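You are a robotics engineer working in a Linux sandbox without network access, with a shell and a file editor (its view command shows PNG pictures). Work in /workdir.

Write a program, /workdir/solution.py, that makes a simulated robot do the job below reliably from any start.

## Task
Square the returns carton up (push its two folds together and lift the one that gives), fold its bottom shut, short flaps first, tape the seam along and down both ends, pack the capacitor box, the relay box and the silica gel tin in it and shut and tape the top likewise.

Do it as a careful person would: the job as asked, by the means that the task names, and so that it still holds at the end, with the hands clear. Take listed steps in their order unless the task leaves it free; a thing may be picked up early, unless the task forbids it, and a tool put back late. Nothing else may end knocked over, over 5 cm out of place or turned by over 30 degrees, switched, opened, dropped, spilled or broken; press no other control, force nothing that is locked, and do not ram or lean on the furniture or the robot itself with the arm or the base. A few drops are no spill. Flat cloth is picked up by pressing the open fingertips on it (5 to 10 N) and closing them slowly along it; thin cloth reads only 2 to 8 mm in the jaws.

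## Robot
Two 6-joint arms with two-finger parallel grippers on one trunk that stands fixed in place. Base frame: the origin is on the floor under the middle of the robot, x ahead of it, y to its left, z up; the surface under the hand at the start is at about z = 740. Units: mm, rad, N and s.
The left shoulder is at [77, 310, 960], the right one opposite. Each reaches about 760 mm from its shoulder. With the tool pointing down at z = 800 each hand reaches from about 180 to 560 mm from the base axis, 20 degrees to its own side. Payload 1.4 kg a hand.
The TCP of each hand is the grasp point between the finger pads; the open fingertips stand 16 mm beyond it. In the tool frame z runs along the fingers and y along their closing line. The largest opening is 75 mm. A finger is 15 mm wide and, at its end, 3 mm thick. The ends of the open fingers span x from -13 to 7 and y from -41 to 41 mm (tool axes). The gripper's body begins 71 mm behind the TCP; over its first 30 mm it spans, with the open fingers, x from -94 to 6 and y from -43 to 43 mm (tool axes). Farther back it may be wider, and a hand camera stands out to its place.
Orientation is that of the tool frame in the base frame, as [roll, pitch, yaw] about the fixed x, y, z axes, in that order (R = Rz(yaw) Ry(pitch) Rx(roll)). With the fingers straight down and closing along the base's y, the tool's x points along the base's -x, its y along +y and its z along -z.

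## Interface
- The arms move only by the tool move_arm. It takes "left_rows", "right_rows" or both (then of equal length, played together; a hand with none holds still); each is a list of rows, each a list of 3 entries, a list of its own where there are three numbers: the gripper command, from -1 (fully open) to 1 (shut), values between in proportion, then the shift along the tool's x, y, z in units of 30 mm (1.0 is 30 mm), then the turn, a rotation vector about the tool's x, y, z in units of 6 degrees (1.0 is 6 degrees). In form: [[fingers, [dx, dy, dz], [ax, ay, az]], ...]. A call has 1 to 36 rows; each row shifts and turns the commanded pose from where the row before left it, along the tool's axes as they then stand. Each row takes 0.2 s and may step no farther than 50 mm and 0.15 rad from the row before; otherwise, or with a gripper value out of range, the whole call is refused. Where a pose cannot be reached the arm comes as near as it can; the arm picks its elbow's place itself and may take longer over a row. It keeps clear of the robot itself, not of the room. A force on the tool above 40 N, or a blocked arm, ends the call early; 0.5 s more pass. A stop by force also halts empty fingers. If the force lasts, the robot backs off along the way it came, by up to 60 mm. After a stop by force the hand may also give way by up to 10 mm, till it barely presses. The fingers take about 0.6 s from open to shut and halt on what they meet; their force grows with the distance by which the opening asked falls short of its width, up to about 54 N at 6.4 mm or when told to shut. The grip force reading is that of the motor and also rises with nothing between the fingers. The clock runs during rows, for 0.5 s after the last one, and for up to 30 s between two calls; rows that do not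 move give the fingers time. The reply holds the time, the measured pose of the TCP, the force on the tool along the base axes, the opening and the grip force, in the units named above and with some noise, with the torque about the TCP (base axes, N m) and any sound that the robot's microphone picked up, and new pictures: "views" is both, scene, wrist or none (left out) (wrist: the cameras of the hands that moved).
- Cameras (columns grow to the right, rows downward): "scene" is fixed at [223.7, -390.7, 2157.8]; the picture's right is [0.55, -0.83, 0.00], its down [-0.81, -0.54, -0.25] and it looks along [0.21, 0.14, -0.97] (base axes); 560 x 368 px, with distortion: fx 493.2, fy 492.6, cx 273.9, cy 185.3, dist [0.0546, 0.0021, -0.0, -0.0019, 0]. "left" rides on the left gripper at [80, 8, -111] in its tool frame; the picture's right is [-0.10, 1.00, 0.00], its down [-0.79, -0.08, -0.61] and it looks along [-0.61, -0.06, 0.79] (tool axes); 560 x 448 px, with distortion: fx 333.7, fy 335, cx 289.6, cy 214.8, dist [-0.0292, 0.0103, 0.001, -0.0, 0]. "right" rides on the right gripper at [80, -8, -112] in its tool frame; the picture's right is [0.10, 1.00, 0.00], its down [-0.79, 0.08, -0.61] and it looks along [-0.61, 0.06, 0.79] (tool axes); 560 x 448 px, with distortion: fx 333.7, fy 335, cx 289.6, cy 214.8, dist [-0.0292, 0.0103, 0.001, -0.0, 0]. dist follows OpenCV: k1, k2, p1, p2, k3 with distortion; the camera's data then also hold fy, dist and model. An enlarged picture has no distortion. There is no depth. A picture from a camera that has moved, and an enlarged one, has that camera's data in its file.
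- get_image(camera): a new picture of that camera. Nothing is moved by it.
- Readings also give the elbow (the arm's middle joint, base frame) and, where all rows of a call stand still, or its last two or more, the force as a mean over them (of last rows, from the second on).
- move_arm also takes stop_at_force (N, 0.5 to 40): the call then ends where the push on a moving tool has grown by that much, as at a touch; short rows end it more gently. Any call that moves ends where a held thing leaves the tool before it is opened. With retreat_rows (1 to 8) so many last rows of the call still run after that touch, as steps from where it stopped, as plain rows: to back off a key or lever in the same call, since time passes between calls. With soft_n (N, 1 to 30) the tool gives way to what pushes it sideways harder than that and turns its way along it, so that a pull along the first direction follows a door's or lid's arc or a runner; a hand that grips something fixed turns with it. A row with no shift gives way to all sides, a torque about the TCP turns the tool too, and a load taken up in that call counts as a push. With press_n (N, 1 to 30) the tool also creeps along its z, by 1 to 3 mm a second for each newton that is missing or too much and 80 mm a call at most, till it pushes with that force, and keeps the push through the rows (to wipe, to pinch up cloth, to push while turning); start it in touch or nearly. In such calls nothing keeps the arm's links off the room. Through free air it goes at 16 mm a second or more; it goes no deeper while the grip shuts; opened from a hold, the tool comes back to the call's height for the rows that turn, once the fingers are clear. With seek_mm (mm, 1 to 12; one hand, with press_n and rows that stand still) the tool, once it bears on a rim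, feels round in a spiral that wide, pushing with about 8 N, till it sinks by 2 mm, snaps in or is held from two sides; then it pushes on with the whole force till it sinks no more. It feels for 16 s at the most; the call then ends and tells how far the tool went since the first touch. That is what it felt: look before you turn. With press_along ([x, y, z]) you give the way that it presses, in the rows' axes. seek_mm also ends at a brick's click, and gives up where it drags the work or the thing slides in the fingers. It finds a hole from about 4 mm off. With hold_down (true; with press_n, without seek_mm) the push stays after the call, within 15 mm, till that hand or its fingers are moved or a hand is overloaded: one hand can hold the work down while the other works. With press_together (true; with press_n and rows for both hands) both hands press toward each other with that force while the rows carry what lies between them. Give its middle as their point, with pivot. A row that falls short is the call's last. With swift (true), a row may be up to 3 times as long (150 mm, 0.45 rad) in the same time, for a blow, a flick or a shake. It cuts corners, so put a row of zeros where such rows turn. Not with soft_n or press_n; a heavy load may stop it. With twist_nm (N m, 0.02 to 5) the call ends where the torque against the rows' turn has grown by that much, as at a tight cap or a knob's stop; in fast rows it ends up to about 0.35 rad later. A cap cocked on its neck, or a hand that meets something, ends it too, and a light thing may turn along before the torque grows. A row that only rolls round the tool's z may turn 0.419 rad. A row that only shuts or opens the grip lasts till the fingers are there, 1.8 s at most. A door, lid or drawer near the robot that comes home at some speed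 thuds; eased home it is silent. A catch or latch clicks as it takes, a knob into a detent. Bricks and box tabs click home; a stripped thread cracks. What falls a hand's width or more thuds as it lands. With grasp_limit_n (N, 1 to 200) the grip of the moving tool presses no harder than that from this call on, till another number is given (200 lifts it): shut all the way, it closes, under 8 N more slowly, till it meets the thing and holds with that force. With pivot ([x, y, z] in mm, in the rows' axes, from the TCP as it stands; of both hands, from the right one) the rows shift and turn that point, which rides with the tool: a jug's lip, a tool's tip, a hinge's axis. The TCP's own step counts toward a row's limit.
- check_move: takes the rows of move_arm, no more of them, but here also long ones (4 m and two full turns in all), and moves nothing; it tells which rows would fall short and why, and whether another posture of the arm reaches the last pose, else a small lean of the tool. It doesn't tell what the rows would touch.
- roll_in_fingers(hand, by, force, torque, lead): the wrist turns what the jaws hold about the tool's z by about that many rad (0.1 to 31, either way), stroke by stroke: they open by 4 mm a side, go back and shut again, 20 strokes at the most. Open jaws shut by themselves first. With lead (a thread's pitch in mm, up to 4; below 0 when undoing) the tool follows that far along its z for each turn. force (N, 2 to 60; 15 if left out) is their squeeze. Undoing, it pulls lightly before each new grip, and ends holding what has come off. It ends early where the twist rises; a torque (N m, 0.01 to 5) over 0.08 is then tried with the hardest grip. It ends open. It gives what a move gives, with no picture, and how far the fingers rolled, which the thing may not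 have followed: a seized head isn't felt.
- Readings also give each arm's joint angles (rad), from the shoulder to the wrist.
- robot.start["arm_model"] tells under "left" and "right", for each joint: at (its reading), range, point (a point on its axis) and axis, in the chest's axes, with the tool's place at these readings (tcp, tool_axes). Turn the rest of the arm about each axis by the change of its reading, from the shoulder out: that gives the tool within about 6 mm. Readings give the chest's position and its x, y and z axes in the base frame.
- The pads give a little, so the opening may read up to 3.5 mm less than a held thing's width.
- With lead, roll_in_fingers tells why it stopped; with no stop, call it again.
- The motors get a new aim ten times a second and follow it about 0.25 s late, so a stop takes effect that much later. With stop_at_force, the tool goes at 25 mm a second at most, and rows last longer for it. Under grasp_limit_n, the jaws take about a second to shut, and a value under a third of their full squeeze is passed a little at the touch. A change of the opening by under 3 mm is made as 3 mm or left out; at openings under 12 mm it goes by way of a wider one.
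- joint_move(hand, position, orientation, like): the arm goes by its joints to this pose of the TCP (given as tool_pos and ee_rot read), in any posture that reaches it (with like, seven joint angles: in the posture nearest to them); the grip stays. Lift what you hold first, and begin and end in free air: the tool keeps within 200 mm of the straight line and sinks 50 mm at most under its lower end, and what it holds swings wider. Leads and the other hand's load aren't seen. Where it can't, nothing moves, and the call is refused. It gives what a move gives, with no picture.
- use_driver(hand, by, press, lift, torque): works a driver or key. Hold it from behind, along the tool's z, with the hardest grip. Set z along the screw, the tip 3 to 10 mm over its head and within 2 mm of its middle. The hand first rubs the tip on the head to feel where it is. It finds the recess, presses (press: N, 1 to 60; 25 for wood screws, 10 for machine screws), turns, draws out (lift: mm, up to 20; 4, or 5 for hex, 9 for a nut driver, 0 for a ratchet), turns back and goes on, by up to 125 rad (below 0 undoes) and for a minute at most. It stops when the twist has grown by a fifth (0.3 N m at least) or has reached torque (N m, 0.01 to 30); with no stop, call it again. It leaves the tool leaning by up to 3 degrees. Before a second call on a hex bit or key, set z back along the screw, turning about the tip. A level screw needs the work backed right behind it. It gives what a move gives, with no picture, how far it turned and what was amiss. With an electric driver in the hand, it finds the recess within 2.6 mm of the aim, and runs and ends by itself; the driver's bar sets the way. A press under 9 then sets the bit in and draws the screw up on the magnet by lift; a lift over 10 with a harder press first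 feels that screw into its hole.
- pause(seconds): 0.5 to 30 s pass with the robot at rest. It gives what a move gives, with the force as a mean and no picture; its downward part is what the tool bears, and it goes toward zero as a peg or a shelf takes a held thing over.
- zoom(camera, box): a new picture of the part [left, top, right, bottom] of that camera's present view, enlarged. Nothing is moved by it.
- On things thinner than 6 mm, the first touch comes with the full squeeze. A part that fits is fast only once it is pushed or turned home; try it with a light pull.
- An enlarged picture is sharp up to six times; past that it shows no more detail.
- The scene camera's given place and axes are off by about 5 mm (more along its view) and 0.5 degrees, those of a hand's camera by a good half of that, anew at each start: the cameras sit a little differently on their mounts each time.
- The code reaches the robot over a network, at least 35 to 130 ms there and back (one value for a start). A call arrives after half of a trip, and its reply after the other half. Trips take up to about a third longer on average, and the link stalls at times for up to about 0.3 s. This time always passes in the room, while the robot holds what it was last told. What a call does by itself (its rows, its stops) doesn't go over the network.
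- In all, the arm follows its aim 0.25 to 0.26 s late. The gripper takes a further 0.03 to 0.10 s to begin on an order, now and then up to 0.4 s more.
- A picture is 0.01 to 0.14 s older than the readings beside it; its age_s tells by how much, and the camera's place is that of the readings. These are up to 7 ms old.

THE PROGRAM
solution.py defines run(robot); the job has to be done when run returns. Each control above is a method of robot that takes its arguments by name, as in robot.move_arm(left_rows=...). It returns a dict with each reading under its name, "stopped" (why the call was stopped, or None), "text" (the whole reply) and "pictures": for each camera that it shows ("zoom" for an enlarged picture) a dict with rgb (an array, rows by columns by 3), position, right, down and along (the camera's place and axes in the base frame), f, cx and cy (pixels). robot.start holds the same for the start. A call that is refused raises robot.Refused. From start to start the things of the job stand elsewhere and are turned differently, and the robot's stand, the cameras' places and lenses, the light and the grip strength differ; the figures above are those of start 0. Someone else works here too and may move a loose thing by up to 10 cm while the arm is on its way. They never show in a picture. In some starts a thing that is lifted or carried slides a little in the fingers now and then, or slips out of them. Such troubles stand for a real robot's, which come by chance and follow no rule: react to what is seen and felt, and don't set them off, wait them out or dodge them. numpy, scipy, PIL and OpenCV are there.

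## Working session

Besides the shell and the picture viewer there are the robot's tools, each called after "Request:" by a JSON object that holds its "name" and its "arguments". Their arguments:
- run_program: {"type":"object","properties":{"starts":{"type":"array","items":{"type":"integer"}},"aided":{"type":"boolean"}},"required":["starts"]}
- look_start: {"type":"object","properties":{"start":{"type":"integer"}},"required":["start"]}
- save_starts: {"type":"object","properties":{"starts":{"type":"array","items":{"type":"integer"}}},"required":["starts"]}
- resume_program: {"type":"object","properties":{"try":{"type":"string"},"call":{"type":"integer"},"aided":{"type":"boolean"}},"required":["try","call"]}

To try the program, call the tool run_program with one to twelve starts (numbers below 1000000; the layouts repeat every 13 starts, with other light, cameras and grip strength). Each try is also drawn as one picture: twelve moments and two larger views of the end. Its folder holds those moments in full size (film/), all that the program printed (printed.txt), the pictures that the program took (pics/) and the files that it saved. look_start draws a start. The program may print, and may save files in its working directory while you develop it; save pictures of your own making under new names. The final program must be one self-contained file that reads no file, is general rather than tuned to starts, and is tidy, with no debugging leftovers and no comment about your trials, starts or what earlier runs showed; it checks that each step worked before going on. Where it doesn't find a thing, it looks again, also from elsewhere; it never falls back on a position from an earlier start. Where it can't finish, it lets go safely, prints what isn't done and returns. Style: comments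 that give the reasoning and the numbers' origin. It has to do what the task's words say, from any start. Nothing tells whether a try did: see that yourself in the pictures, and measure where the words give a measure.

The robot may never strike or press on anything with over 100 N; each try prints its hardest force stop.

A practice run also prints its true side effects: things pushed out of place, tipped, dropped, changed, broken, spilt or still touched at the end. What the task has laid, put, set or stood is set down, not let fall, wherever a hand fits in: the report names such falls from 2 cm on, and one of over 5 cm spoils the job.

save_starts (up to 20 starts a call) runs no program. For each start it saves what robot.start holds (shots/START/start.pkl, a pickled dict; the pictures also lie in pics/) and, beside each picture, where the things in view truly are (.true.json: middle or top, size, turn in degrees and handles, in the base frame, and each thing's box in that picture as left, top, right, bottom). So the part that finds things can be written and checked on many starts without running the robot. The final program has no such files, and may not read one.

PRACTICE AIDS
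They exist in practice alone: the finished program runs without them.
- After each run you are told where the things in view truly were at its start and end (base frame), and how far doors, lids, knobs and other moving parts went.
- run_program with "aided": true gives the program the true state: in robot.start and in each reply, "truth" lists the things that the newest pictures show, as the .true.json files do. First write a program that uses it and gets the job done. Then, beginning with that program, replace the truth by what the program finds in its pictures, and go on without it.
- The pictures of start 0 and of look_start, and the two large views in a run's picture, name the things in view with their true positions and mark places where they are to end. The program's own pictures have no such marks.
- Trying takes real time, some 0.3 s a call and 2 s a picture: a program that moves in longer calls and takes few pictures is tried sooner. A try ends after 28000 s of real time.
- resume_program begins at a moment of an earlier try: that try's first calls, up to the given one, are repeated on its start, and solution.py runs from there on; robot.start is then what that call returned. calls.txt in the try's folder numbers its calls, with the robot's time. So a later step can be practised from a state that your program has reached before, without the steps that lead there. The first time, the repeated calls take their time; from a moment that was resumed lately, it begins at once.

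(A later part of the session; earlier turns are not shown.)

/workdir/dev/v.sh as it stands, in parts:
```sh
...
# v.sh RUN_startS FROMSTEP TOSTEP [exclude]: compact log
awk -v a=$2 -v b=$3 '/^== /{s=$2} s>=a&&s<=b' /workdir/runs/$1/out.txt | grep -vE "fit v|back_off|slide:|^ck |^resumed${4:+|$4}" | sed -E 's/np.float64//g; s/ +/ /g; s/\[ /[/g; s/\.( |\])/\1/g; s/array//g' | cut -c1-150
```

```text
truly, parts that move: returns carton back bottom flap turns from 90 (shut) to 0 (open) degrees: 0 at the start, -9.7 to 90.3 on the way, 51.1 at the end; returns carton front bottom flap turns from 90 (shut) to 0 (open) degrees: 0 at the start, -9.1 to 90.3 on the way, 53.2 at the end; returns carton left bottom flap turns from 90 (shut) to 0 (open) degrees: 0 at the start, -20.6 to 127.1 on the way, 88.8 at the end; returns carton right bottom flap turns from 90 (shut) to 0 (open) degrees: -0 at the start, -1.4 to 123.9 on the way, 88.7 at the end; returns carton back wall turns from 90 (shut) to 0 (open) degrees: 178 at the start, 49.7 to 178 on the way, 91.8 at the end; returns carton left wall turns from 90 (shut) to 0 (open) degrees: 2 at the start, 2 to 130.3 on the way, 88.2 at the end; returns carton right wall turns from 90 (shut) to 0 (open) degrees: 2 at the start, 2 to 130.3 on the way, 88.2 at the end; returns carton back top flap turns from 90 (shut) to 0 (open) degrees: 0 at the start, 0 to 4.4 on the way, 2.1 at the end

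start 557: the program ran to its end; ended at 1414 s after 738 calls; force stops 0; side effects: none; picture: runs/124_start557/film.png
truly, at the start (base frame, mm): returns carton middle [520.0, -140.0, 742.0], turned -90.0 degrees; capacitor box middle [646.0, 77.0, 769.0], turned -45.0 degrees; returns carton inside top [475.0, -140.0, 828.0], turned -90.0 degrees; relay box middle [532.0, 140.0, 766.0], turned -90.0 degrees; silica gel tin middle [417.0, 123.0, 771.0], turned 75.0 degrees; returns carton left bottom flap middle [430.0, -105.0, 749.0], turned to 0.0 degrees (shut 90.0, open 0.0); returns carton front bottom flap middle [426.0, -140.0, 742.0], turned to 0.0 degrees (shut 90.0, open 0.0); returns carton back bottom flap middle [426.0, -310.0, 752.0], turned to 0.0 degrees (shut 90.0, open 0.0); returns carton left wall middle [520.0, -105.0, 749.0], turned to 2.0 degrees (shut 90.0, open 0.0); returns carton right bottom flap middle [430.0, -345.0, 745.0], turned to -0.0 degrees (shut 90.0, open 0.0); returns carton back wall middle [520.0, -310.0, 752.0], turned to 178.0 degrees (shut 90.0, open 0.0); returns carton right wall middle [520.0, -345.0, 745.0], turned to 2.0 degrees (shut 90.0, open 0.0); returns carton left top flap middle [610.0, -105.0, 749.0], turned to 0.0 degrees (shut 90.0, open 0.0); returns carton front top flap middle [614.0, -140.0, 742.0], turned to 0.0 degrees (shut 90.0, open 0.0); returns carton back top flap middle [614.0, -310.0, 752.0], turned to 0.0 degrees (shut 90.0, open 0.0); returns board middle [530.0, 140.0, 744.0], turned -90.0 degrees
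truly, at the end (base frame, mm): returns carton middle [516.0, -128.0, 792.0], turned -53.0 degrees; returns carton left wall middle [374.0, -85.0, 792.0], turned to 89.1 degrees (shut 90.0, open 0.0); returns carton left top flap middle [401.0, -119.0, 839.0], turned to 90.0 degrees (shut 90.0, open 0.0); returns carton left bottom flap middle [401.0, -119.0, 745.0], turned to 89.7 degrees (shut 90.0, open 0.0); returns carton front top flap middle [482.0, -154.0, 843.0], turned to 90.3 degrees (shut 90.0, open 0.0); returns carton back top flap middle [414.0, -209.0, 843.0], turned to 90.2 degrees (shut 90.0, open 0.0); returns carton front bottom flap middle [482.0, -154.0, 742.0], turned to 90.0 degrees (shut 90.0, open 0.0); returns carton back bottom flap middle [414.0, -209.0, 742.0], turned to 90.0 degrees (shut 90.0, open 0.0); returns carton back wall middle [380.0, -235.0, 792.0], turned to 90.9 degrees (shut 90.0, open 0.0); returns board middle [530.0, 140.0, 744.0], turned -90.0 degrees; returns carton right top flap middle [495.0, -244.0, 839.0], turned to 90.0 degrees (shut 90.0, open 0.0); returns carton right wall middle [522.0, -278.0, 792.0], turned to 89.1 degrees (shut 90.0, open 0.0); red tape gun middle [544.0, -587.0, 769.0], turned 0.0 degrees
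truly, parts that move: returns carton left bottom flap turns from 90 (shut) to 0 (open) degrees: 0 at the start, -19.1 to 126.1 on the way, 89.7 at the end; returns carton front bottom flap turns from 90 (shut) to 0 (open) degrees: 0 at the start, -8.9 to 90.3 on the way, 90 at the end; returns carton back bottom flap turns from 90 (shut) to 0 (open) degrees: 0 at the start, -10.2 to 90.3 on the way, 90 at the end; returns carton left wall turns from 90 (shut) to 0 (open) degrees: 2 at the start, 2 to 126.1 on the way, 89.1 at the end; returns carton right bottom flap turns from 90 (shut) to 0 (open) degrees: -0 at the start, -4.3 to 126.2 on the way, 89.7 at the end; returns carton back wall turns from 90 (shut) to 0 (open) degrees: 178 at the start, 53.9 to 178 on the way, 90.9 at the end; returns carton right wall turns from 90 (shut) to 0 (open) degrees: 2 at the start, 2 to 126.1 on the way, 89.1 at the end; returns carton left top flap turns from 90 (shut) to 0 (open) degrees: 0 at the start, -0.6 to 118.2 on the way, 90 at the end

start 524: the program ran to its end; ended at 1367 s after 633 calls; force stops 0; side effects: none; picture: runs/124_start524/film.png
truly, at the start (base frame, mm): returns carton middle [429.0, -274.0, 742.0], turned -98.0 degrees; capacitor box middle [499.0, -38.0, 769.0], turned -115.0 degrees; returns carton inside top [385.0, -268.0, 828.0], turned -98.0 degrees; relay box middle [448.0, 64.0, 766.0], turned -110.0 degrees; silica gel tin middle [293.0, 137.0, 763.0], turned 147.0 degrees; returns carton left bottom flap middle [345.0, -227.0, 749.0], turned to 0.0 degrees (shut 90.0, open 0.0); returns carton front bottom flap middle [336.0, -261.0, 742.0], turned to 0.0 degrees (shut 90.0, open 0.0); returns carton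 left wall middle [434.0, -239.0, 749.0], turned to 2.0 degrees (shut 90.0, open 0.0); returns carton back bottom flap middle [312.0, -429.0, 752.0], turned to 0.0 degrees (shut 90.0, open 0.0); returns carton back wall middle [405.0, -442.0, 752.0], turned to 178.0 degrees (shut 90.0, open 0.0); returns carton right bottom flap middle [311.0, -464.0, 745.0], turned to -0.0 degrees (shut 90.0, open 0.0); returns carton left top flap middle [523.0, -252.0, 749.0], turned to 0.0 degrees (shut 90.0, open 0.0); returns carton front top flap middle [522.0, -288.0, 742.0], turned to 0.0 degrees (shut 90.0, open 0.0); returns carton right wall middle [400.0, -477.0, 745.0], turned to 2.0 degrees (shut 90.0, open 0.0); returns carton back top flap middle [498.0, -456.0, 752.0], turned to 0.0 degrees (shut 90.0, open 0.0); returns carton right top flap middle [489.0, -490.0, 745.0], turned to -0.0 degrees (shut 90.0, open 0.0)
truly, at the end (base frame, mm): returns carton middle [498.0, -264.0, 792.0], turned -90.0 degrees; capacitor box middle [383.0, -232.0, 768.0], turned -90.0 degrees; relay box middle [453.0, -228.0, 765.0], turned -89.0 degrees; returns carton left top flap middle [411.0, -183.0, 856.0], turned to 66.9 degrees (shut 90.0, open 0.0); returns carton left wall middle [411.0, -143.0, 792.0], turned to 89.5 degrees (shut 90.0, open 0.0); returns carton back top flap middle [326.0, -266.0, 886.0], turned to 2.0 degrees (shut 90.0, open 0.0); returns carton front top flap middle [504.0, -264.0, 886.0], turned to -7.9 degrees (shut 90.0, open 0.0); returns carton left bottom flap middle [411.0, -187.0, 745.0], turned to 89.7 degrees (shut 90.0, open 0.0); returns carton back wall middle [324.0, -266.0, 792.0], turned to 90.5 degrees (shut 90.0, open 0.0); returns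 carton right top flap middle [411.0, -346.0, 852.0], turned to 72.7 degrees (shut 90.0, open 0.0); returns carton front bottom flap middle [455.0, -265.0, 742.0], turned to 90.0 degrees (shut 90.0, open 0.0); returns carton back bottom flap middle [368.0, -266.0, 742.0], turned to 90.0 degrees (shut 90.0, open 0.0); returns carton right wall middle [412.0, -387.0, 792.0], turned to 89.5 degrees (shut 90.0, open 0.0); returns board middle [446.0, 65.0, 744.0], turned -110.0 degrees; red tape gun middle [427.0, -539.0, 769.0], turned 50.0 degrees; leaflet middle [822.0, -344.0, 873.0], turned -73.0 degrees
truly, parts that move: returns carton left bottom flap turns from 90 (shut) to 0 (open) degrees: 0 at the start, -19.8 to 121.4 on the way, 89.7 at the end; returns carton front bottom flap turns from 90 (shut) to 0 (open) degrees: 0 at the start, -9.9 to 90.3 on the way, 90 at the end; returns carton left wall turns from 90 (shut) to 0 (open) degrees: 2 at the start, 2 to 132.2 on the way, 89.5 at the end; returns carton back bottom flap turns from 90 (shut) to 0 (open) degrees: 0 at the start, -10.5 to 90.3 on the way, 90 at the end; returns carton back wall turns from 90 (shut) to 0 (open) degrees: 178 at the start, 47.8 to 178 on the way, 90.5 at the end; returns carton right bottom flap turns from 90 (shut) to 0 (open) degrees: -0 at the start, -2.1 to 126.7 on the way, 89.7 at the end; returns carton left top flap turns from 90 (shut) to 0 (open) degrees: 0 at the start, 0 to 111.5 on the way, 66.9 at the end; returns carton front top flap turns from 90 (shut) to 0 (open) degrees: 0 at the start, -21 to 7.2 on the way, -7.9 at the end

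start 520: the program ran to its end; ended at 1383 s after 722 calls; force stops 0; side effects: none; picture: runs/124_start520/film.png
truly, at the start (base frame, mm): returns carton middle [520.0, -148.0, 742.0], turned -115.0 degrees; capacitor box middle [608.0, 157.0, 769.0], turned 88.0 degrees; returns carton inside top [480.0, -129.0, 828.0], turned -115.0 degrees; relay box middle [476.0, 171.0, 766.0], turned -70.0 degrees; silica gel tin middle [333.0, 102.0, 767.0], turned -41.0 degrees; returns carton back bottom flap middle [364.0, -262.0, 752.0], turned to 0.0 degrees (shut 90.0, open 0.0); returns carton front bottom flap middle [435.0, -108.0, 742.0], turned to 0.0 degrees (shut 90.0, open 0.0); returns carton left bottom flap middle [453.0, -78.0, 749.0], turned to 0.0 degrees (shut 90.0, open 0.0); returns carton right bottom flap middle [352.0, -296.0, 745.0], turned to -0.0 degrees (shut 90.0, open 0.0); returns carton back wall middle [449.0, -302.0, 752.0], turned to 178.0 degrees (shut 90.0, open 0.0); returns carton left wall middle [535.0, -116.0, 749.0], turned to 2.0 degrees (shut 90.0, open 0.0); returns carton right wall middle [434.0, -334.0, 745.0], turned to 2.0 degrees (shut 90.0, open 0.0); returns carton back top flap middle [534.0, -341.0, 752.0], turned to 0.0 degrees (shut 90.0, open 0.0); returns carton front top flap middle [605.0, -187.0, 742.0], turned to 0.0 degrees (shut 90.0, open 0.0); returns carton left top flap middle [617.0, -154.0, 749.0], turned to 0.0 degrees (shut 90.0, open 0.0); returns carton right top flap middle [516.0, -371.0, 745.0], turned to -0.0 degrees (shut 90.0, open 0.0)
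truly, at the end (base frame, mm): returns carton middle [521.0, -118.0, 792.0], turned -53.0 degrees; returns carton left wall middle [379.0, -74.0, 792.0], turned to 88.7 degrees (shut 90.0, open 0.0); returns carton left top flap middle [406.0, -108.0, 839.0], turned to 90.0 degrees (shut 90.0, open 0.0); returns carton left bottom flap middle [406.0, -108.0, 745.0], turned to 89.7 degrees (shut 90.0, open 0.0); returns board middle [474.0, 170.0, 744.0], turned -70.0 degrees; returns carton front top flap middle [487.0, -144.0, 843.0], turned to 90.3 degrees (shut 90.0, open 0.0); returns carton back top flap middle [419.0, -199.0, 843.0], turned to 90.2 degrees (shut 90.0, open 0.0); returns carton front bottom flap middle [487.0, -144.0, 742.0], turned to 90.0 degrees (shut 90.0, open 0.0); returns carton back bottom flap middle [419.0, -199.0, 742.0], turned to 90.0 degrees (shut 90.0, open 0.0); returns carton back wall middle [385.0, -225.0, 792.0], turned to 91.3 degrees (shut 90.0, open 0.0); returns carton right top flap middle [500.0, -235.0, 839.0], turned to 90.0 degrees (shut 90.0, open 0.0); returns carton right wall middle [526.0, -269.0, 792.0], turned to 88.7 degrees (shut 90.0, open 0.0); red tape gun middle [471.0, -604.0, 769.0], turned -5.0 degrees
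truly, parts that move: returns carton back bottom flap turns from 90 (shut) to 0 (open) degrees: 0 at the start, -11 to 90.3 on the way, 90 at the end; returns carton front bottom flap turns from 90 (shut) to 0 (open) degrees: 0 at the start, -8.6 to 90.3 on the way, 90 at the end; returns carton left bottom flap turns from 90 (shut) to 0 (open) degrees: 0 at the start, -19.6 to 124.3 on the way, 89.7 at the end; returns carton right bottom flap turns from 90 (shut) to 0 (open) degrees: -0 at the start, -1.5 to 125.2 on the way, 89.7 at the end; returns carton back wall turns from 90 (shut) to 0 (open) degrees: 178 at the start, 50.8 to 178 on the way, 91.3 at the end; returns carton left wall turns from 90 (shut) to 0 (open) degrees: 2 at the start, 2 to 129.2 on the way, 88.7 at the end; returns carton right wall turns from 90 (shut) to 0 (open) degrees: 2 at the start, 2 to 129.2 on the way, 88.7 at the end; returns carton back top flap turns from 90 (shut) to 0 (open) degrees: 0 at the start, -1.5 to 90.3 on the way, 90.2 at the end

start 511: the program ran to its end; ended at 955 s after 443 calls; force stops 0; side effects: none; picture: runs/124_start511/film.png
truly, at the start (base frame, mm): returns carton middle [429.0, -274.0, 742.0], turned -98.0 degrees; capacitor box middle [499.0, -38.0, 769.0], turned -115.0 degrees; returns carton inside top [385.0, -268.0, 828.0], turned -98.0 degrees; relay box middle [448.0, 64.0, 766.0], turned -110.0 degrees; silica gel tin middle [293.0, 137.0, 763.0], turned 147.0 degrees; returns carton left bottom flap middle [345.0, -227.0, 749.0], turned to 0.0 degrees (shut 90.0, open 0.0); returns carton front bottom flap middle [336.0, -261.0, 742.0], turned to 0.0 degrees (shut 90.0, open 0.0); returns carton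 left wall middle [434.0, -239.0, 749.0], turned to 2.0 degrees (shut 90.0, open 0.0); returns carton back bottom flap middle [312.0, -429.0, 752.0], turned to 0.0 degrees (shut 90.0, open 0.0); returns carton left top flap middle [523.0, -252.0, 749.0], turned to 0.0 degrees (shut 90.0, open 0.0); returns carton back wall middle [405.0, -442.0, 752.0], turned to 178.0 degrees (shut 90.0, open 0.0); returns carton front top flap middle [522.0, -288.0, 742.0], turned to 0.0 degrees (shut 90.0, open 0.0); returns carton right bottom flap middle [311.0, -464.0, 745.0], turned to -0.0 degrees (shut 90.0, open 0.0); returns carton right wall middle [400.0, -477.0, 745.0], turned to 2.0 degrees (shut 90.0, open 0.0); returns carton back top flap middle [498.0, -456.0, 752.0], turned to 0.0 degrees (shut 90.0, open 0.0); returns carton right top flap middle [489.0, -490.0, 745.0], turned to -0.0 degrees (shut 90.0, open 0.0)
truly, at the end (base frame, mm): returns carton middle [283.0, -417.0, 876.0], turned -7.0 degrees; capacitor box middle [498.0, -29.0, 769.0], turned -117.0 degrees; returns carton inside top [293.0, -330.0, 921.0], turned -7.0 degrees; relay box middle [448.0, 64.0, 766.0], turned -110.0 degrees; silica gel tin middle [293.0, 137.0, 763.0], turned 147.0 degrees; returns carton back bottom flap middle [381.0, -277.0, 970.0], turned to 4.6 degrees (shut 90.0, open 0.0); returns carton back wall middle [381.0, -274.0, 876.0], turned to 118.4 degrees (shut 90.0, open 0.0); returns carton right bottom flap middle [454.0, -361.0, 966.0], turned to -1.3 degrees (shut 90.0, open 0.0); returns carton left bottom flap middle [212.0, -330.0, 966.0], turned to 0.3 degrees (shut 90.0, open 0.0); returns carton front bottom flap middle [283.0, -416.0, 970.0], turned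 to 0.1 degrees (shut 90.0, open 0.0); returns carton right wall middle [453.0, -360.0, 876.0], turned to 61.6 degrees (shut 90.0, open 0.0); returns carton left wall middle [212.0, -330.0, 876.0], turned to 61.6 degrees (shut 90.0, open 0.0); returns carton back top flap middle [381.0, -274.0, 783.0], turned to 0.2 degrees (shut 90.0, open 0.0); returns carton right top flap middle [453.0, -360.0, 787.0], turned to -0.1 degrees (shut 90.0, open 0.0); returns carton left top flap middle [212.0, -330.0, 787.0], turned to 0.6 degrees (shut 90.0, open 0.0); returns carton front top flap middle [283.0, -416.0, 783.0], turned to 0.5 degrees (shut 90.0, open 0.0)
truly, parts that move: returns carton left bottom flap turns from 90 (shut) to 0 (open) degrees: 0 at the start, 0 to 0.4 on the way, 0.3 at the end; returns carton front bottom flap turns from 90 (shut) to 0 (open) degrees: 0 at the start, 0 to 0.1 on the way, 0.1 at the end; returns carton left wall turns from 90 (shut) to 0 (open) degrees: 2 at the start, 2 to 123.5 on the way, 61.6 at the end; returns carton back bottom flap turns from 90 (shut) to 0 (open) degrees: 0 at the start, -10.9 to 19.5 on the way, 4.6 at the end; returns carton left top flap turns from 90 (shut) to 0 (open) degrees: 0 at the start, 0 to 3.3 on the way, 0.6 at the end; returns carton back wall turns from 90 (shut) to 0 (open) degrees: 178 at the start, 56.5 to 178 on the way, 118.4 at the end; returns carton front top flap turns from 90 (shut) to 0 (open) degrees: 0 at the start, 0 to 5.4 on the way, 0.5 at the end; returns carton right bottom flap turns from 90 (shut) to 0 (open) degrees: -0 at the start, -3.7 to -0 on the way, -1.3 at the end

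start 558: the program ran to its end; ended at 1518 s after 801 calls; force stops 1, the hardest at 40 N; side effects: none; picture: runs/124_start558/film.png
truly, at the start (base frame, mm): returns carton middle [480.0, -142.0, 742.0], turned -91.0 degrees; capacitor box middle [714.0, 235.0, 765.0], turned -141.0 degrees; returns carton inside top [435.0, -142.0, 828.0], turned -91.0 degrees; relay box middle [562.0, 145.0, 766.0], turned -66.0 degrees; silica gel tin middle [528.0, 26.0, 768.0], turned 131.0 degrees; returns carton left bottom flap middle [390.0, -106.0, 749.0], turned to 0.0 degrees (shut 90.0, open 0.0); returns carton front bottom flap middle [386.0, -141.0, 742.0], turned to 0.0 degrees (shut 90.0, open 0.0); returns carton back bottom flap middle [384.0, -311.0, 752.0], turned to 0.0 degrees (shut 90.0, open 0.0); returns carton left wall middle [480.0, -107.0, 749.0], turned to 2.0 degrees (shut 90.0, open 0.0); returns carton back wall middle [478.0, -312.0, 752.0], turned to 178.0 degrees (shut 90.0, open 0.0); returns carton left top flap middle [570.0, -108.0, 749.0], turned to 0.0 degrees (shut 90.0, open 0.0); returns carton front top flap middle [573.0, -143.0, 742.0], turned to 0.0 degrees (shut 90.0, open 0.0); returns carton back top flap middle [571.0, -313.0, 752.0], turned to 0.0 degrees (shut 90.0, open 0.0)
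truly, at the end (base frame, mm): returns carton middle [523.0, -120.0, 792.0], turned -49.0 degrees; red tape gun middle [545.0, -575.0, 769.0], turned -4.0 degrees; returns carton right top flap middle [508.0, -236.0, 839.0], turned to 90.0 degrees (shut 90.0, open 0.0); returns carton right wall middle [536.0, -269.0, 792.0], turned to 89.8 degrees (shut 90.0, open 0.0); returns carton back top flap middle [424.0, -205.0, 843.0], turned to 90.2 degrees (shut 90.0, open 0.0); returns carton back wall middle [391.0, -233.0, 792.0], turned to 90.2 degrees (shut 90.0, open 0.0); returns board middle [560.0, 144.0, 744.0], turned -66.0 degrees; returns carton front top flap middle [490.0, -148.0, 843.0], turned to 90.3 degrees (shut 90.0, open 0.0); returns carton back bottom flap middle [424.0, -205.0, 742.0], turned to 90.0 degrees (shut 90.0, open 0.0)
truly, parts that move: returns carton left bottom flap turns from 90 (shut) to 0 (open) degrees: 0 at the start, -19.5 to 120 on the way, 89.7 at the end; returns carton front bottom flap turns from 90 (shut) to 0 (open) degrees: 0 at the start, -6.8 to 90.3 on the way, 90 at the end; returns carton back bottom flap turns from 90 (shut) to 0 (open) degrees: 0 at the start, -11.3 to 90.3 on the way, 90 at the end; returns carton left wall turns from 90 (shut) to 0 (open) degrees: 2 at the start, 2 to 130.5 on the way, 89.8 at the end; returns carton back wall turns from 90 (shut) to 0 (open) degrees: 178 at the start, 49.5 to 178 on the way, 90.2 at the end; returns carton left top flap turns from 90 (shut) to 0 (open) degrees: 0 at the start, 0 to 110.2 on the way, 90 at the end; returns carton front top flap turns from 90 (shut) to 0 (open) degrees: 0 at the start, -15.1 to 90.3 on the way, 90.3 at the end; returns carton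 back top flap turns from 90 (shut) to 0 (open) degrees: 0 at the start, -0.8 to 90.3 on the way, 90.2 at the end

start 507: the program ran to its end; ended at 1358 s after 705 calls; force stops 0; side effects: none; picture: runs/124_start507/film.png
truly, at the start (base frame, mm): capacitor box middle [608.0, 157.0, 769.0], turned 88.0 degrees; returns carton inside top [480.0, -129.0, 828.0], turned -115.0 degrees; relay box middle [476.0, 171.0, 766.0], turned -70.0 degrees; silica gel tin middle [333.0, 102.0, 767.0], turned -41.0 degrees; returns carton front bottom flap middle [435.0, -108.0, 742.0], turned to 0.0 degrees (shut 90.0, open 0.0); returns carton back bottom flap middle [364.0, -262.0, 752.0], turned to 0.0 degrees (shut 90.0, open 0.0); returns carton left bottom flap middle [453.0, -78.0, 749.0], turned to 0.0 degrees (shut 90.0, open 0.0); returns carton right bottom flap middle [352.0, -296.0, 745.0], turned to -0.0 degrees (shut 90.0, open 0.0); returns board middle [474.0, 170.0, 744.0], turned -70.0 degrees; returns carton back wall middle [449.0, -302.0, 752.0], turned to 178.0 degrees (shut 90.0, open 0.0); returns carton left wall middle [535.0, -116.0, 749.0], turned to 2.0 degrees (shut 90.0, open 0.0); returns carton right wall middle [434.0, -334.0, 745.0], turned to 2.0 degrees (shut 90.0, open 0.0); returns carton front top flap middle [605.0, -187.0, 742.0], turned to 0.0 degrees (shut 90.0, open 0.0); returns carton back top flap middle [534.0, -341.0, 752.0], turned to 0.0 degrees (shut 90.0, open 0.0); returns carton left top flap middle [617.0, -154.0, 749.0], turned to 0.0 degrees (shut 90.0, open 0.0); returns carton right top flap middle [516.0, -371.0, 745.0], turned to -0.0 degrees (shut 90.0, open 0.0)
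truly, at the end (base frame, mm): returns carton middle [528.0, -115.0, 792.0], turned -56.0 degrees; returns carton left wall middle [388.0, -65.0, 792.0], turned to 88.9 degrees (shut 90.0, open 0.0); returns carton left top flap middle [413.0, -100.0, 839.0], turned to 90.0 degrees (shut 90.0, open 0.0); returns carton left bottom flap middle [413.0, -100.0, 745.0], turned to 89.7 degrees (shut 90.0, open 0.0); returns board middle [474.0, 170.0, 744.0], turned -70.0 degrees; returns carton front top flap middle [492.0, -139.0, 843.0], turned to 90.3 degrees (shut 90.0, open 0.0); returns carton back top flap middle [422.0, -191.0, 843.0], turned to 90.2 degrees (shut 90.0, open 0.0); returns carton front bottom flap middle [492.0, -139.0, 742.0], turned to 90.0 degrees (shut 90.0, open 0.0); returns carton back bottom flap middle [422.0, -191.0, 742.0], turned to 90.0 degrees (shut 90.0, open 0.0); returns carton back wall middle [386.0, -215.0, 792.0], turned to 91.1 degrees (shut 90.0, open 0.0); returns carton right top flap middle [501.0, -231.0, 839.0], turned to 90.0 degrees (shut 90.0, open 0.0); returns carton right wall middle [526.0, -266.0, 792.0], turned to 88.9 degrees (shut 90.0, open 0.0); red tape gun middle [473.0, -604.0, 769.0], turned -5.0 degrees
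truly, parts that move: returns carton front bottom flap turns from 90 (shut) to 0 (open) degrees: 0 at the start, -9.4 to 90.3 on the way, 90 at the end; returns carton back bottom flap turns from 90 (shut) to 0 (open) degrees: 0 at the start, -10.6 to 90.3 on the way, 90 at the end; returns carton left bottom flap turns from 90 (shut) to 0 (open) degrees: 0 at the start, -20.5 to 127.1 on the way, 89.7 at the end; returns carton right bottom flap turns from 90 (shut) to 0 (open) degrees: -0 at the start, -1.7 to 124.9 on the way, 89.7 at the end; returns carton back wall turns from 90 (shut) to 0 (open) degrees: 178 at the start, 45.5 to 178 on the way, 91.1 at the end; returns carton left wall turns from 90 (shut) to 0 (open) degrees: 2 at the start, 2 to 134.5 on the way, 88.9 at the end; returns carton right wall turns from 90 (shut) to 0 (open) degrees: 2 at the start, 2 to 134.5 on the way, 88.9 at the end; returns carton front top flap turns from 90 (shut) to 0 (open) degrees: 0 at the start, -14.7 to 90.3 on the way, 90.3 at the end

start 513: the program ran to its end; ended at 1375 s after 719 calls; force stops 0; side effects: none; picture: runs/124_start513/film.png
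truly, at the start (base frame, mm): returns carton middle [491.0, -7.0, 742.0], turned -85.0 degrees; capacitor box middle [599.0, 328.0, 769.0], turned -21.0 degrees; returns carton inside top [446.0, -11.0, 828.0], turned -85.0 degrees; relay box middle [494.0, 263.0, 766.0], turned -79.0 degrees; silica gel tin middle [611.0, 190.0, 769.0], turned -178.0 degrees; returns carton back bottom flap middle [412.0, -184.0, 752.0], turned to 0.0 degrees (shut 90.0, open 0.0); returns carton front bottom flap middle [397.0, -15.0, 742.0], turned to 0.0 degrees (shut 90.0, open 0.0); returns carton left bottom flap middle [398.0, 21.0, 749.0], turned to 0.0 degrees (shut 90.0, open 0.0); returns carton back wall middle [505.0, -176.0, 752.0], turned to 178.0 degrees (shut 90.0, open 0.0); returns carton left wall middle [488.0, 28.0, 749.0], turned to 2.0 degrees (shut 90.0, open 0.0); returns board middle [492.0, 263.0, 744.0], turned -79.0 degrees; returns carton back top flap middle [599.0, -168.0, 752.0], turned to 0.0 degrees (shut 90.0, open 0.0); returns carton front top flap middle [584.0, 1.0, 742.0], turned to 0.0 degrees (shut 90.0, open 0.0); returns carton left top flap middle [578.0, 36.0, 749.0], turned to 0.0 degrees (shut 90.0, open 0.0)
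truly, at the end (base frame, mm): returns carton middle [525.0, -115.0, 792.0], turned -51.0 degrees; returns carton left wall middle [382.0, -75.0, 792.0], turned to 89.4 degrees (shut 90.0, open 0.0); returns carton left top flap middle [409.0, -108.0, 839.0], turned to 90.0 degrees (shut 90.0, open 0.0); returns carton left bottom flap middle [409.0, -108.0, 745.0], turned to 89.7 degrees (shut 90.0, open 0.0); returns carton front top flap middle [492.0, -142.0, 843.0], turned to 90.3 degrees (shut 90.0, open 0.0); returns carton back top flap middle [425.0, -198.0, 843.0], turned to 90.2 degrees (shut 90.0, open 0.0); returns carton front bottom flap middle [492.0, -142.0, 742.0], turned to 90.0 degrees (shut 90.0, open 0.0); returns carton back bottom flap middle [425.0, -198.0, 742.0], turned to 90.0 degrees (shut 90.0, open 0.0); returns carton back wall middle [391.0, -225.0, 792.0], turned to 90.6 degrees (shut 90.0, open 0.0); red tape gun middle [489.0, -471.0, 769.0], turned -12.0 degrees; returns carton right top flap middle [507.0, -232.0, 839.0], turned to 90.0 degrees (shut 90.0, open 0.0); returns carton right wall middle [534.0, -265.0, 792.0], turned to 89.4 degrees (shut 90.0, open 0.0); returns board middle [492.0, 263.0, 744.0], turned -79.0 degrees
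truly, parts that move: returns carton back bottom flap turns from 90 (shut) to 0 (open) degrees: 0 at the start, -11.5 to 90.3 on the way, 90 at the end; returns carton front bottom flap turns from 90 (shut) to 0 (open) degrees: 0 at the start, -9.1 to 90.3 on the way, 90 at the end; returns carton left bottom flap turns from 90 (shut) to 0 (open) degrees: 0 at the start, -19.6 to 124.2 on the way, 89.7 at the end; returns carton back wall turns from 90 (shut) to 0 (open) degrees: 178 at the start, 51.6 to 178 on the way, 90.6 at the end; returns carton left wall turns from 90 (shut) to 0 (open) degrees: 2 at the start, 2 to 128.4 on the way, 89.4 at the end; returns carton back top flap turns from 90 (shut) to 0 (open) degrees: 0 at the start, -0.5 to 90.3 on the way, 90.2 at the end; returns carton front top flap turns from 90 (shut) to 0 (open) degrees: 0 at the start, -14.4 to 90.3 on the way, 90.3 at the end; returns carton left top flap turns from 90 (shut) to 0 (open) degrees: 0 at the start, 0 to 111.8 on the way, 90 at the end
```

```bash
cd /workdir; for d in runs/124_start*; do echo "--- $d"; grep -E "Trying|GAVE|FAILED|DONE" $d/out.txt | uniq -c | cut -c1-140; done; for s in 157 563 511; do echo "=== $s"; grep -vE "^     @|WARN|match_gun|gun G|fit.*G\(" runs/124_start$s/out.txt | sed -n '/== 2/,$p' | grep -vE "^  [a-z_<>]+:[0-9]+" | sed 's/np.float64//g' | cut -c1-130 | head -26; done
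```

```text
--- runs/124_start157
      7 Trying to fold the bottom's short flaps: an arm was stopped on its way.
      1 GAVE UP fold the bottom's short flaps
--- runs/124_start507
      1 DONE
--- runs/124_start511
      1 Trying to square it up: an arm was stopped on its way.
      5 Trying to square it up: the carton could not be brought to where the hands can work on it.
      1 Trying to square it up: an arm was stopped on its way.
      1 GAVE UP square it up
--- runs/124_start513
      1 Trying to pack the silica gel tin: the silica gel tin is not where it was.
      1 DONE
--- runs/124_start520
      1 Trying to fold the top's short flaps: a short flap stands open.
      1 DONE
--- runs/124_start524
      7 Trying to fold the top's short flaps: an arm was stopped on its way.
      1 GAVE UP fold the top's short flaps
--- runs/124_start557
      1 Trying to fold the bottom's near flap: a long flap stands open.
      1 DONE
--- runs/124_start558
      1 Trying to pack the silica gel tin: the silica gel tin is not where it was.
      1 Trying to tape the top: an arm was stopped on its way.
      1 DONE
--- runs/124_start559
      1 Trying to fold the bottom's near flap: a long flap stands open.
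      6 Trying to fold the bottom's near flap: a flap is not in the jaws.
      1 GAVE UP fold the bottom's near flap
--- runs/124_start563
      1 Trying to square it up: the short flaps were out of reach.
      6 Trying to square it up: the carton could not be brought to where the hands can work on it.
      1 GAVE UP square it up
=== 157
== 2 stand it up call=113 t=221 real=340 cpu=34
   grip take_flaps {'right': (2, 25, -15, 1, -15)}
   fit v018_fit C(476,-175,y9,p0,s70) 0.013
   fit v019_fit C(420,-186,y2,p90,s82) 0.030
  look t=250 C(420,-186,y2,p90,s82)
   T  KBF=5 [ 319 -170  876] y4 t90 mid=[ 405. -184.] LW=76
== 3 square it up call=123 t=250 real=380 cpu=40
   grip take_flaps {'left': (3, 0, -60, -1, 0), 'right': (1, 0, 30, 1, 0)}
   fit v020_fit C(419,-186,y2,p90,s82) 0.018
   T  KBF=5 [ 348 -188  882] y7 t90 mid=[ 435. -180.] LW=88
   T  KBF=5 [ 348 -188  878] y7 t90 mid=[ 435. -180.] LW=88
   fit v021_fit C(448,-182,y5,p90,s93) 0.026
  look t=273 C(448,-182,y5,p90,s93)
   T  KBF=5 [ 348 -187  876] y7 t90 mid=[ 435. -179.] LW=88
== 4 fold the bottom's short flaps call=137 t=273 real=415 cpu=42
   grip take_flaps {'right': (0, 0, -15, 1, -8)}
   | right hand out of reach, approached as far as the arm can: row 32 (row 32: the arm would meet the other arm; short by 2.0 mm 
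Trying to fold the bottom's short flaps: an arm was stopped on its way.
   fit v022_fit C(443,-184,y1,p90,s92) 0.017
  look t=299 C(443,-184,y1,p90,s92)
   T  KBF=5 [ 348 -187  876] y7 t90 mid=[ 435. -179.] LW=88
   grip take_flaps {'right': (0, 0, -15, 1, -8)}
   | right hand out of reach, approached as far as the arm can: row 33 (row 33: the arm would meet the other arm; short by 9.0 mm 
Trying to fold the bottom's short flaps: an arm was stopped on its way.
   fit v025_fit C(454,-180,y8,p90,s89) 0.014
  look t=329 C(454,-180,y8,p90,s89)
=== 563
== 2 stand it up call=98 t=194 real=319 cpu=34
   grip take_flaps {'right': (2, -25, 0, -1, -15)}
   fit v016_fit C(395,-306,y18,p0,s61) 0.027
   fit v017_fit C(415,-237,y-3,p90,s71) 0.039
  look t=222 C(415,-237,y-3,p90,s71)
   T  [ 334 -209  876] y-2 t90 mid=[ 415. -239.] LW=71
== 3 square it up call=109 t=222 real=357 cpu=38
Trying to square it up: the short flaps were out of reach.
   fit v018_fit C(414,-237,y-3,p90,s71) 0.027
  look t=231 C(414,-237,y-3,p90,s71)
   T  [ 334 -209  876] y-2 t90 mid=[ 415. -239.] LW=71
  shove C(434,-230,y2,p90,s71) -> C(434,-230,y2,p90,s71) [(array([-124.,    0.,  151.]), array([ 0.8,  0. , -0.6])), (array([124.,
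   fit v021_fit C(415,-237,y-3,p90,s71) 0.027
   fit v022_fit C(419,-243,y26,p90,s71) 0.096
  look t=255 C(419,-243,y26,p90,s71)
   T  KBF=4 [ 332 -220  876] y14 t90 mid=[ 416. -239.] LW=63
  shove C(434,-230,y2,p90,s71) -> C(434,-230,y2,p90,s71) [(array([-124.,  -36.,  151.]), array([ 0.7, -0.4, -0.6])), (array([124.,
   fit v023_fit C(397,-253,y26,p90,s71) 0.127
   fit v024_fit C(394,-250,y32,p90,s71) 0.122
  look t=268 C(394,-250,y32,p90,s71)
   T  KBF=4 [ 316 -246  876] y21 t90 mid=[ 402. -255.] LW=63
  shove C(434,-230,y2,p90,s71) -> C(434,-230,y2,p90,s71) [(array([-124.,   36.,  151.]), array([ 0.8,  0. , -0.6])), (array([124.,
   fit v025_fit C(406,-238,y32,p90,s71) 0.071
   fit v026_fit C(402,-239,y35,p90,s71) 0.079
  look t=280 C(402,-239,y35,p90,s71)
   T  KBF=4 [ 323 -242  876] y25 t90 mid=[ 410. -244.] LW=63
=== 511
== 2 stand it up call=94 t=187 real=302 cpu=31
   grip take_flaps {'right': (2, -25, 0, -1, -15)}
   fit v014_fit C(448,-284,y13,p0,s68) 0.014
   fit v015_fit C(410,-221,y-2,p90,s64) 0.038
  look t=214 C(410,-221,y-2,p90,s64)
   T  [ 331 -194  876] y-2 t90 mid=[ 413. -223.] LW=72
== 3 square it up call=104 t=214 real=346 cpu=35
  shove C(440,-215,y3,p90,s64) -> C(440,-215,y3,p90,s64) [(array([-124.,    0.,  151.]), array([ 0.8,  0. , -0.6])), (array([124.,
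   fit v016_fit C(410,-224,y-2,p90,s64) 0.046
   fit v017_fit C(409,-225,y13,p90,s64) 0.025
  look t=231 C(409,-225,y13,p90,s64)
   T  KBF=5 [ 326 -212  876] y16 t90 mid=[ 412. -224.] LW=65
  shove C(440,-215,y3,p90,s64) -> C(440,-215,y3,p90,s64) [(array([-124.,   36.,  151.]), array([ 0.8,  0. , -0.6])), (array([124.,
   fit v018_fit C(408,-228,y13,p90,s64) 0.166
   fit v019_fit C(425,-221,y26,p90,s64) 0.030
  look t=246 C(425,-221,y26,p90,s64)
   T  [ 343 -229  876] y28 t90 mid=[ 429. -222.] LW=66
  shove C(440,-215,y3,p90,s64) -> C(440,-215,y3,p90,s64) [(array([-124.,  -36.,  151.]), array([ 0.7, -0.4, -0.6])), (array([124.,
   fit v020_fit C(425,-220,y26,p90,s64) 0.052
   fit v021_fit C(398,-238,y43,p90,s64) 0.079
  look t=264 C(398,-238,y43,p90,s64)
   T  KBF=5 [ 322 -261  876] y43 t90 mid=[ 405. -236.] LW=64
  shove C(440,-215,y3,p90,s64) -> C(426,-223,y16,p90,s64) [(array([-93.,  89., 151.]), array([ 0.7, -0.3, -0.6])), (array([-93., -
   | right hand out of reach, approached as far as the arm can: row 36 (row 36: the arm would meet the robot's body; short by 9.0 
Trying to square it up: an arm was stopped on its way.
   fit v022_fit C(396,-235,y44,p90,s61) 0.075
```

```bash
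cd /workdir && sed -n '1,12p' src/g_folding.py | cut -c1-150; awk '/def take_flaps/,/def fold_short_flaps/' src/g_folding.py | awk '!/def read_flaps/||1' | head -175
```

```text
class Folding(Bench):
    """Squares the carton up, folds its flaps and turns it over."""

    def square_up(self):
        if self.carton.skew < 35:
            goal = self.opening_spot()

            def will_do(flat):
                room, slants = self.opening_room(flat)
                return slants and (flat.off(goal) < 18 or room > 7 and self.rising(self.opened(flat))[0] > 2)
    def take_flaps(self, grips):
        """Pinches flaps of the working end ({hand: arguments of Carton.pinch})."""
        arms = self.arms
        arms.travel({h: self.carton.pinch(*grip, back=60) for h, grip in grips.items()},
                    self.boxes(), dict.fromkeys(grips, -0.5))
        self.expect(self.still_there(), "the carton has been moved")
        self.expect(arms.move({h: self.carton.pinch(*grip) for h, grip in grips.items()}, step=12), "a finger met a flap's edge")
        arms.fingers(dict.fromkeys(grips, 1), 4, grasp_limit_n=45)
        self.mind_flaps(grips)

    def mind_flaps(self, hands):
        self.expect(all(1 < self.arms.width(hand) < 8 for hand in hands), "a flap is not in the jaws")

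    def read_flaps(self, *sides):
        view = self.look(skew=4)
        for side in sides:
            self.carton = self.carton.bent(side, flap_angle(view, self.carton, side))

    def leave_flaps(self, carton, grips):
        self.mind_flaps(grips)
        self.arms.grip.update(dict.fromkeys(grips, 0.2))
        for back in (0, 65):
            self.arms.move({h: carton.pinch(*grip, back=back) for h, grip in grips.items()}, step=15, settle=2)

    def pinch_rooms(self, hand, grips, stages):
        """The room for each of some grips on one flap, the least over stages (carton, back)."""
        side = grips[0][0]
        return np.min([self.arms.room(hand, *stack(c.pinch(*grip, back=back) for grip in grips), self.others() + c.boxes(side),
                                      0, pinched=[c.flap_box(side)]) for c, back in stages], 0)

    def twist(self, farthest):
        """Takes the open sleeve by both short flaps and draws them past each other, to bend its creases
        beyond square. On the way it is carried to the work spot, just clear of the table."""
        arms, now = self.arms, self.carton
        square = self.free_spot(now.but(skew=90))
        twisted = self.free_spot(now.but(skew=farthest), FOLD_SPOTS + vec(0, 0, 0.3 * (90 - farthest)), 4)
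        there, back = now.way_to(twisted, 6), twisted.way_to(square, 5)
        stages = [(now, 60), *((c, 0) for c in there + back), (square, 65)]
        grips = {}
        # A flap may be bent outward by up to 24 degrees, which eases the wrist, and it still springs back.
        for hand, side in (("left", LEFT), ("right", RIGHT)):
            options = list(itertools.product([side], (0, -25, 25, 45), range(-60, 46, 15), (1, -1), (0, -12, -24)))
            rooms = self.pinch_rooms(hand, options, stages)
            if rooms.max() < -2:
                self.bring(FOLD_SPOTS)
                raise Trouble("the short flaps were out of reach")
            grips[hand] = options[np.argmax(np.minimum(rooms, 12) - np.abs(options) @ vec(0, 0.03, 0.03, 0, 0.2))]

        def poses(carton, up=5.0):
            return {h: (p + up * Z, R) for h in HANDS for p, R in [carton.pinch(*grips[h])]}

        self.take_flaps(grips)
        arms.move(*map(poses, there), step=12, swing=0.07)
        arms.wait(1 if farthest == 90 else 15)
        arms.move(*map(poses, back), poses(square, 0), step=12, swing=0.07)
        self.carton = square
        self.leave_flaps(square, grips)
        self.look(now, skew=8)

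    def true_up(self):
        """The creases spring back by some 35 degrees. A sleeve that is left askew by over 15 degrees
        collapses when its flaps are pushed. A shove would shear it, so it is also shifted by its flaps."""
        askew = 90 - self.carton.skew
        if abs(askew) > 9 + 2 * self.trial:
            self.twist(90 + np.sign(askew) * (38 + 3 * self.trial) + askew / 4)
        elif not self.stands_at(self.carton, FOLD_SPOTS):
            self.twist(90)
        self.expect(abs(self.carton.skew - 90) < 9 + 2 * self.trial, "the carton does not stay square")

    def rising(self, lying):
        """Plans how a lying sleeve is stood up by the upper flap of its near end: gives the room, the hand,
        its grip and the way. The far lower edge slides in until the weight is over it, and is then the pivot."""
        upright = self.free_spot(lying.but(pitch=90, skew=max(lying.skew, 70)))
        edge = lying.but(pitch=45).outline()[..., 2].argmin()
        start, end = (c.outline().reshape(-1, 3)[edge] for c in (lying, upright))
        way = []
        for pitch in (0, 12, 24, 36, 48, 58, 68, 78, 87):
            t = min(pitch / 58, 1)
            c = lying.moved(pitch=pitch, yaw=t * (upright.yaw - lying.yaw), skew=t * (upright.skew - lying.skew))
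            x, y, _ = start + t * (end - start) - c.outline().reshape(-1, 3)[edge]
            # The flap bends a little on the way, which spares the wrist a third of the turn.
            way.append(c.moved(x=x, y=y).bent(FAR, np.interp(pitch, (0, 12, 75, 87), (-15, -5, 7, 19))))
        grips = list(itertools.product([FAR], range(-75, 76, 25), range(-60, 61, 15), (1, -1)))
        rooms = np.array([np.minimum(self.pinch_rooms(hand, [(*grip, -15) for grip in grips], [(lying, 60), (lying, 0)]),
                                     self.pinch_rooms(hand, grips, [(c, 0) for c in way[2::2]] + [(way[-1], 65)])) for hand in HANDS])
        # Held in the middle and straight on, the carton is least inclined to twist. After a failure, other grips get a chance.
        worth = np.minimum(2 * rooms, 11 + rooms / 2).clip(max=22) - np.abs(grips) @ vec(0, 0.07, 0.08, 0)
        hand, grip = np.unravel_index(np.argmax(worth + 2 * self.trial * self.arms.random.random(worth.shape)), worth.shape)
        return rooms[hand, grip], HANDS[hand], grips[grip], way

    def stand_up(self):
        if self.carton.pitch > 45:
            return
        self.square_up()
        self.shove(self.free_spot(self.carton, FOLD_SPOTS + 25 * X), lambda lying: self.rising(lying)[0] > (1 if self.trial else -2))
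        lying = self.carton
        _, hand, grip, way = self.rising(lying)
        poses = [c.pinch(*grip) for c in (*way[1:], way[-1])]
        self.eyes.make_way(np.array([c.outline() for c in way]), self.boxes(), [OTHER[hand]], poses[::2])
        self.take_flaps({hand: (*grip, -15)})
        # Carried a little high, the lower edge slides without catching on the mat.
        self.arms.move(*[{hand: (p + up * Z, R)} for (p, R), up in zip(poses, (3, 8, 12, 12, 12, 12, 10, 6, 0))], step=15)
        self.carton = way[-1].but(pitch=90, flaps=OPEN)
        self.leave_flaps(way[-1], {hand: grip})
        self.look(lying, skew=8)
        self.expect(self.carton.pitch > 45, "the carton did not stand up")

    def place_for_folding(self):
        if self.carton.under == OPEN and not any(self.carton.flaps[1::2]):
            self.true_up()
        else:
            self.bring(FOLD_SPOTS)

    def fingertip_on(self, hand, carton, side, alongs, stages, squarely=6):
        """Chooses how a fingertip pushes a flap, 65 mm from its hinge and preferably at the first of some
        places along it. Gives the poses for that: by the flap's angle, the tip's distance outside it, its
        lift and its force."""
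        def pose(stance, angle, off, up=0.0, force=0.0):
            heading, lean, tilt, along = stance
            hinge, half, out, normal = carton.flap(side, angle)
            return tip(hand, down(carton.yaw + heading, lean, tilt),
                       hinge + 65 * out - off * normal + np.multiply.outer(along, unit(half)) + up * Z, force * normal if force else None)

        options = vec(*itertools.product(range(-120, 106, 15), range(-3, 79, 9), range(-36, 37, 9), alongs))
        rooms = np.min([self.arms.room(hand, *pose(options.T, *stage), self.others() + carton.bent(side, stage[0]).boxes(), 1,
                                       self.arms.balls(OTHER[hand])) for stage in stages], 0)
        # The flat side of a finger holds on the board, whereas its narrow edge slips.
        edgewise, _, square = np.abs(carton.flap(side, stages[1][0])[3] @ pose(options.T, 0, 0)[1]).T
        best = np.argmax(np.minimum(rooms, 12) - 8 * edgewise + squarely * np.minimum(square, 0.9) - 0.1 * np.abs(options[:, 3] - alongs[0]))
        return functools.partial(pose, options[best])

    def flare(self):
        """Standing the carton up leaves the far flap leaning in, and a few degrees of that block the short
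        flaps. The right hand holds the near flap, and the left fingertip pushes the far one out."""
        arms, carton = self.arms, self.carton
        grips = list(itertools.product([NEAR], (0, 25, 50), range(-45, 46, 15), (1, -1), (0, -8)))
        rooms = self.pinch_rooms("right", grips, [(carton, 60), (carton, 0)])
        grip = grips[np.argmax(np.minimum(rooms, 15) - np.abs(grips) @ vec(0, 0.02, 0.03, 0, 0.3))]
        self.eyes.make_way(carton.outline(), self.boxes(), ["left"])
        self.take_flaps({"right": grip})
        p, R = carton.pinch(*grip)
        pose = self.fingertip_on("left", carton, FAR, (40, 55, 25), ((0, -38, 48), (0, -38), (0, -13), (-26, -13)))

        def poses(angle, off, up=0.0, force=0.0):
            return {"left": pose(angle, off, up, -force), "right": place("right", R, 0 * Z, p, -force * carton.v - 2 * Z)}

        arms.travel({"left": pose(0, -38, 48)}, self.boxes(), {"left": 1})
        self.expect(arms.move(poses(0, -38), poses(0, -3), poses(-13, -3, 0, 4), poses(-26, -3, 0, 6), step=8, settle=8), "a finger met a flap's edge")
        arms.move(poses(-5, -3), poses(0, -38), poses(0, -38, 48), step=12)
        self.leave_flaps(carton, {"right": grip})
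        self.carton = carton.bent(FAR, -2)
        self.look(skew=5)

    def fold_short_flaps(self):
```

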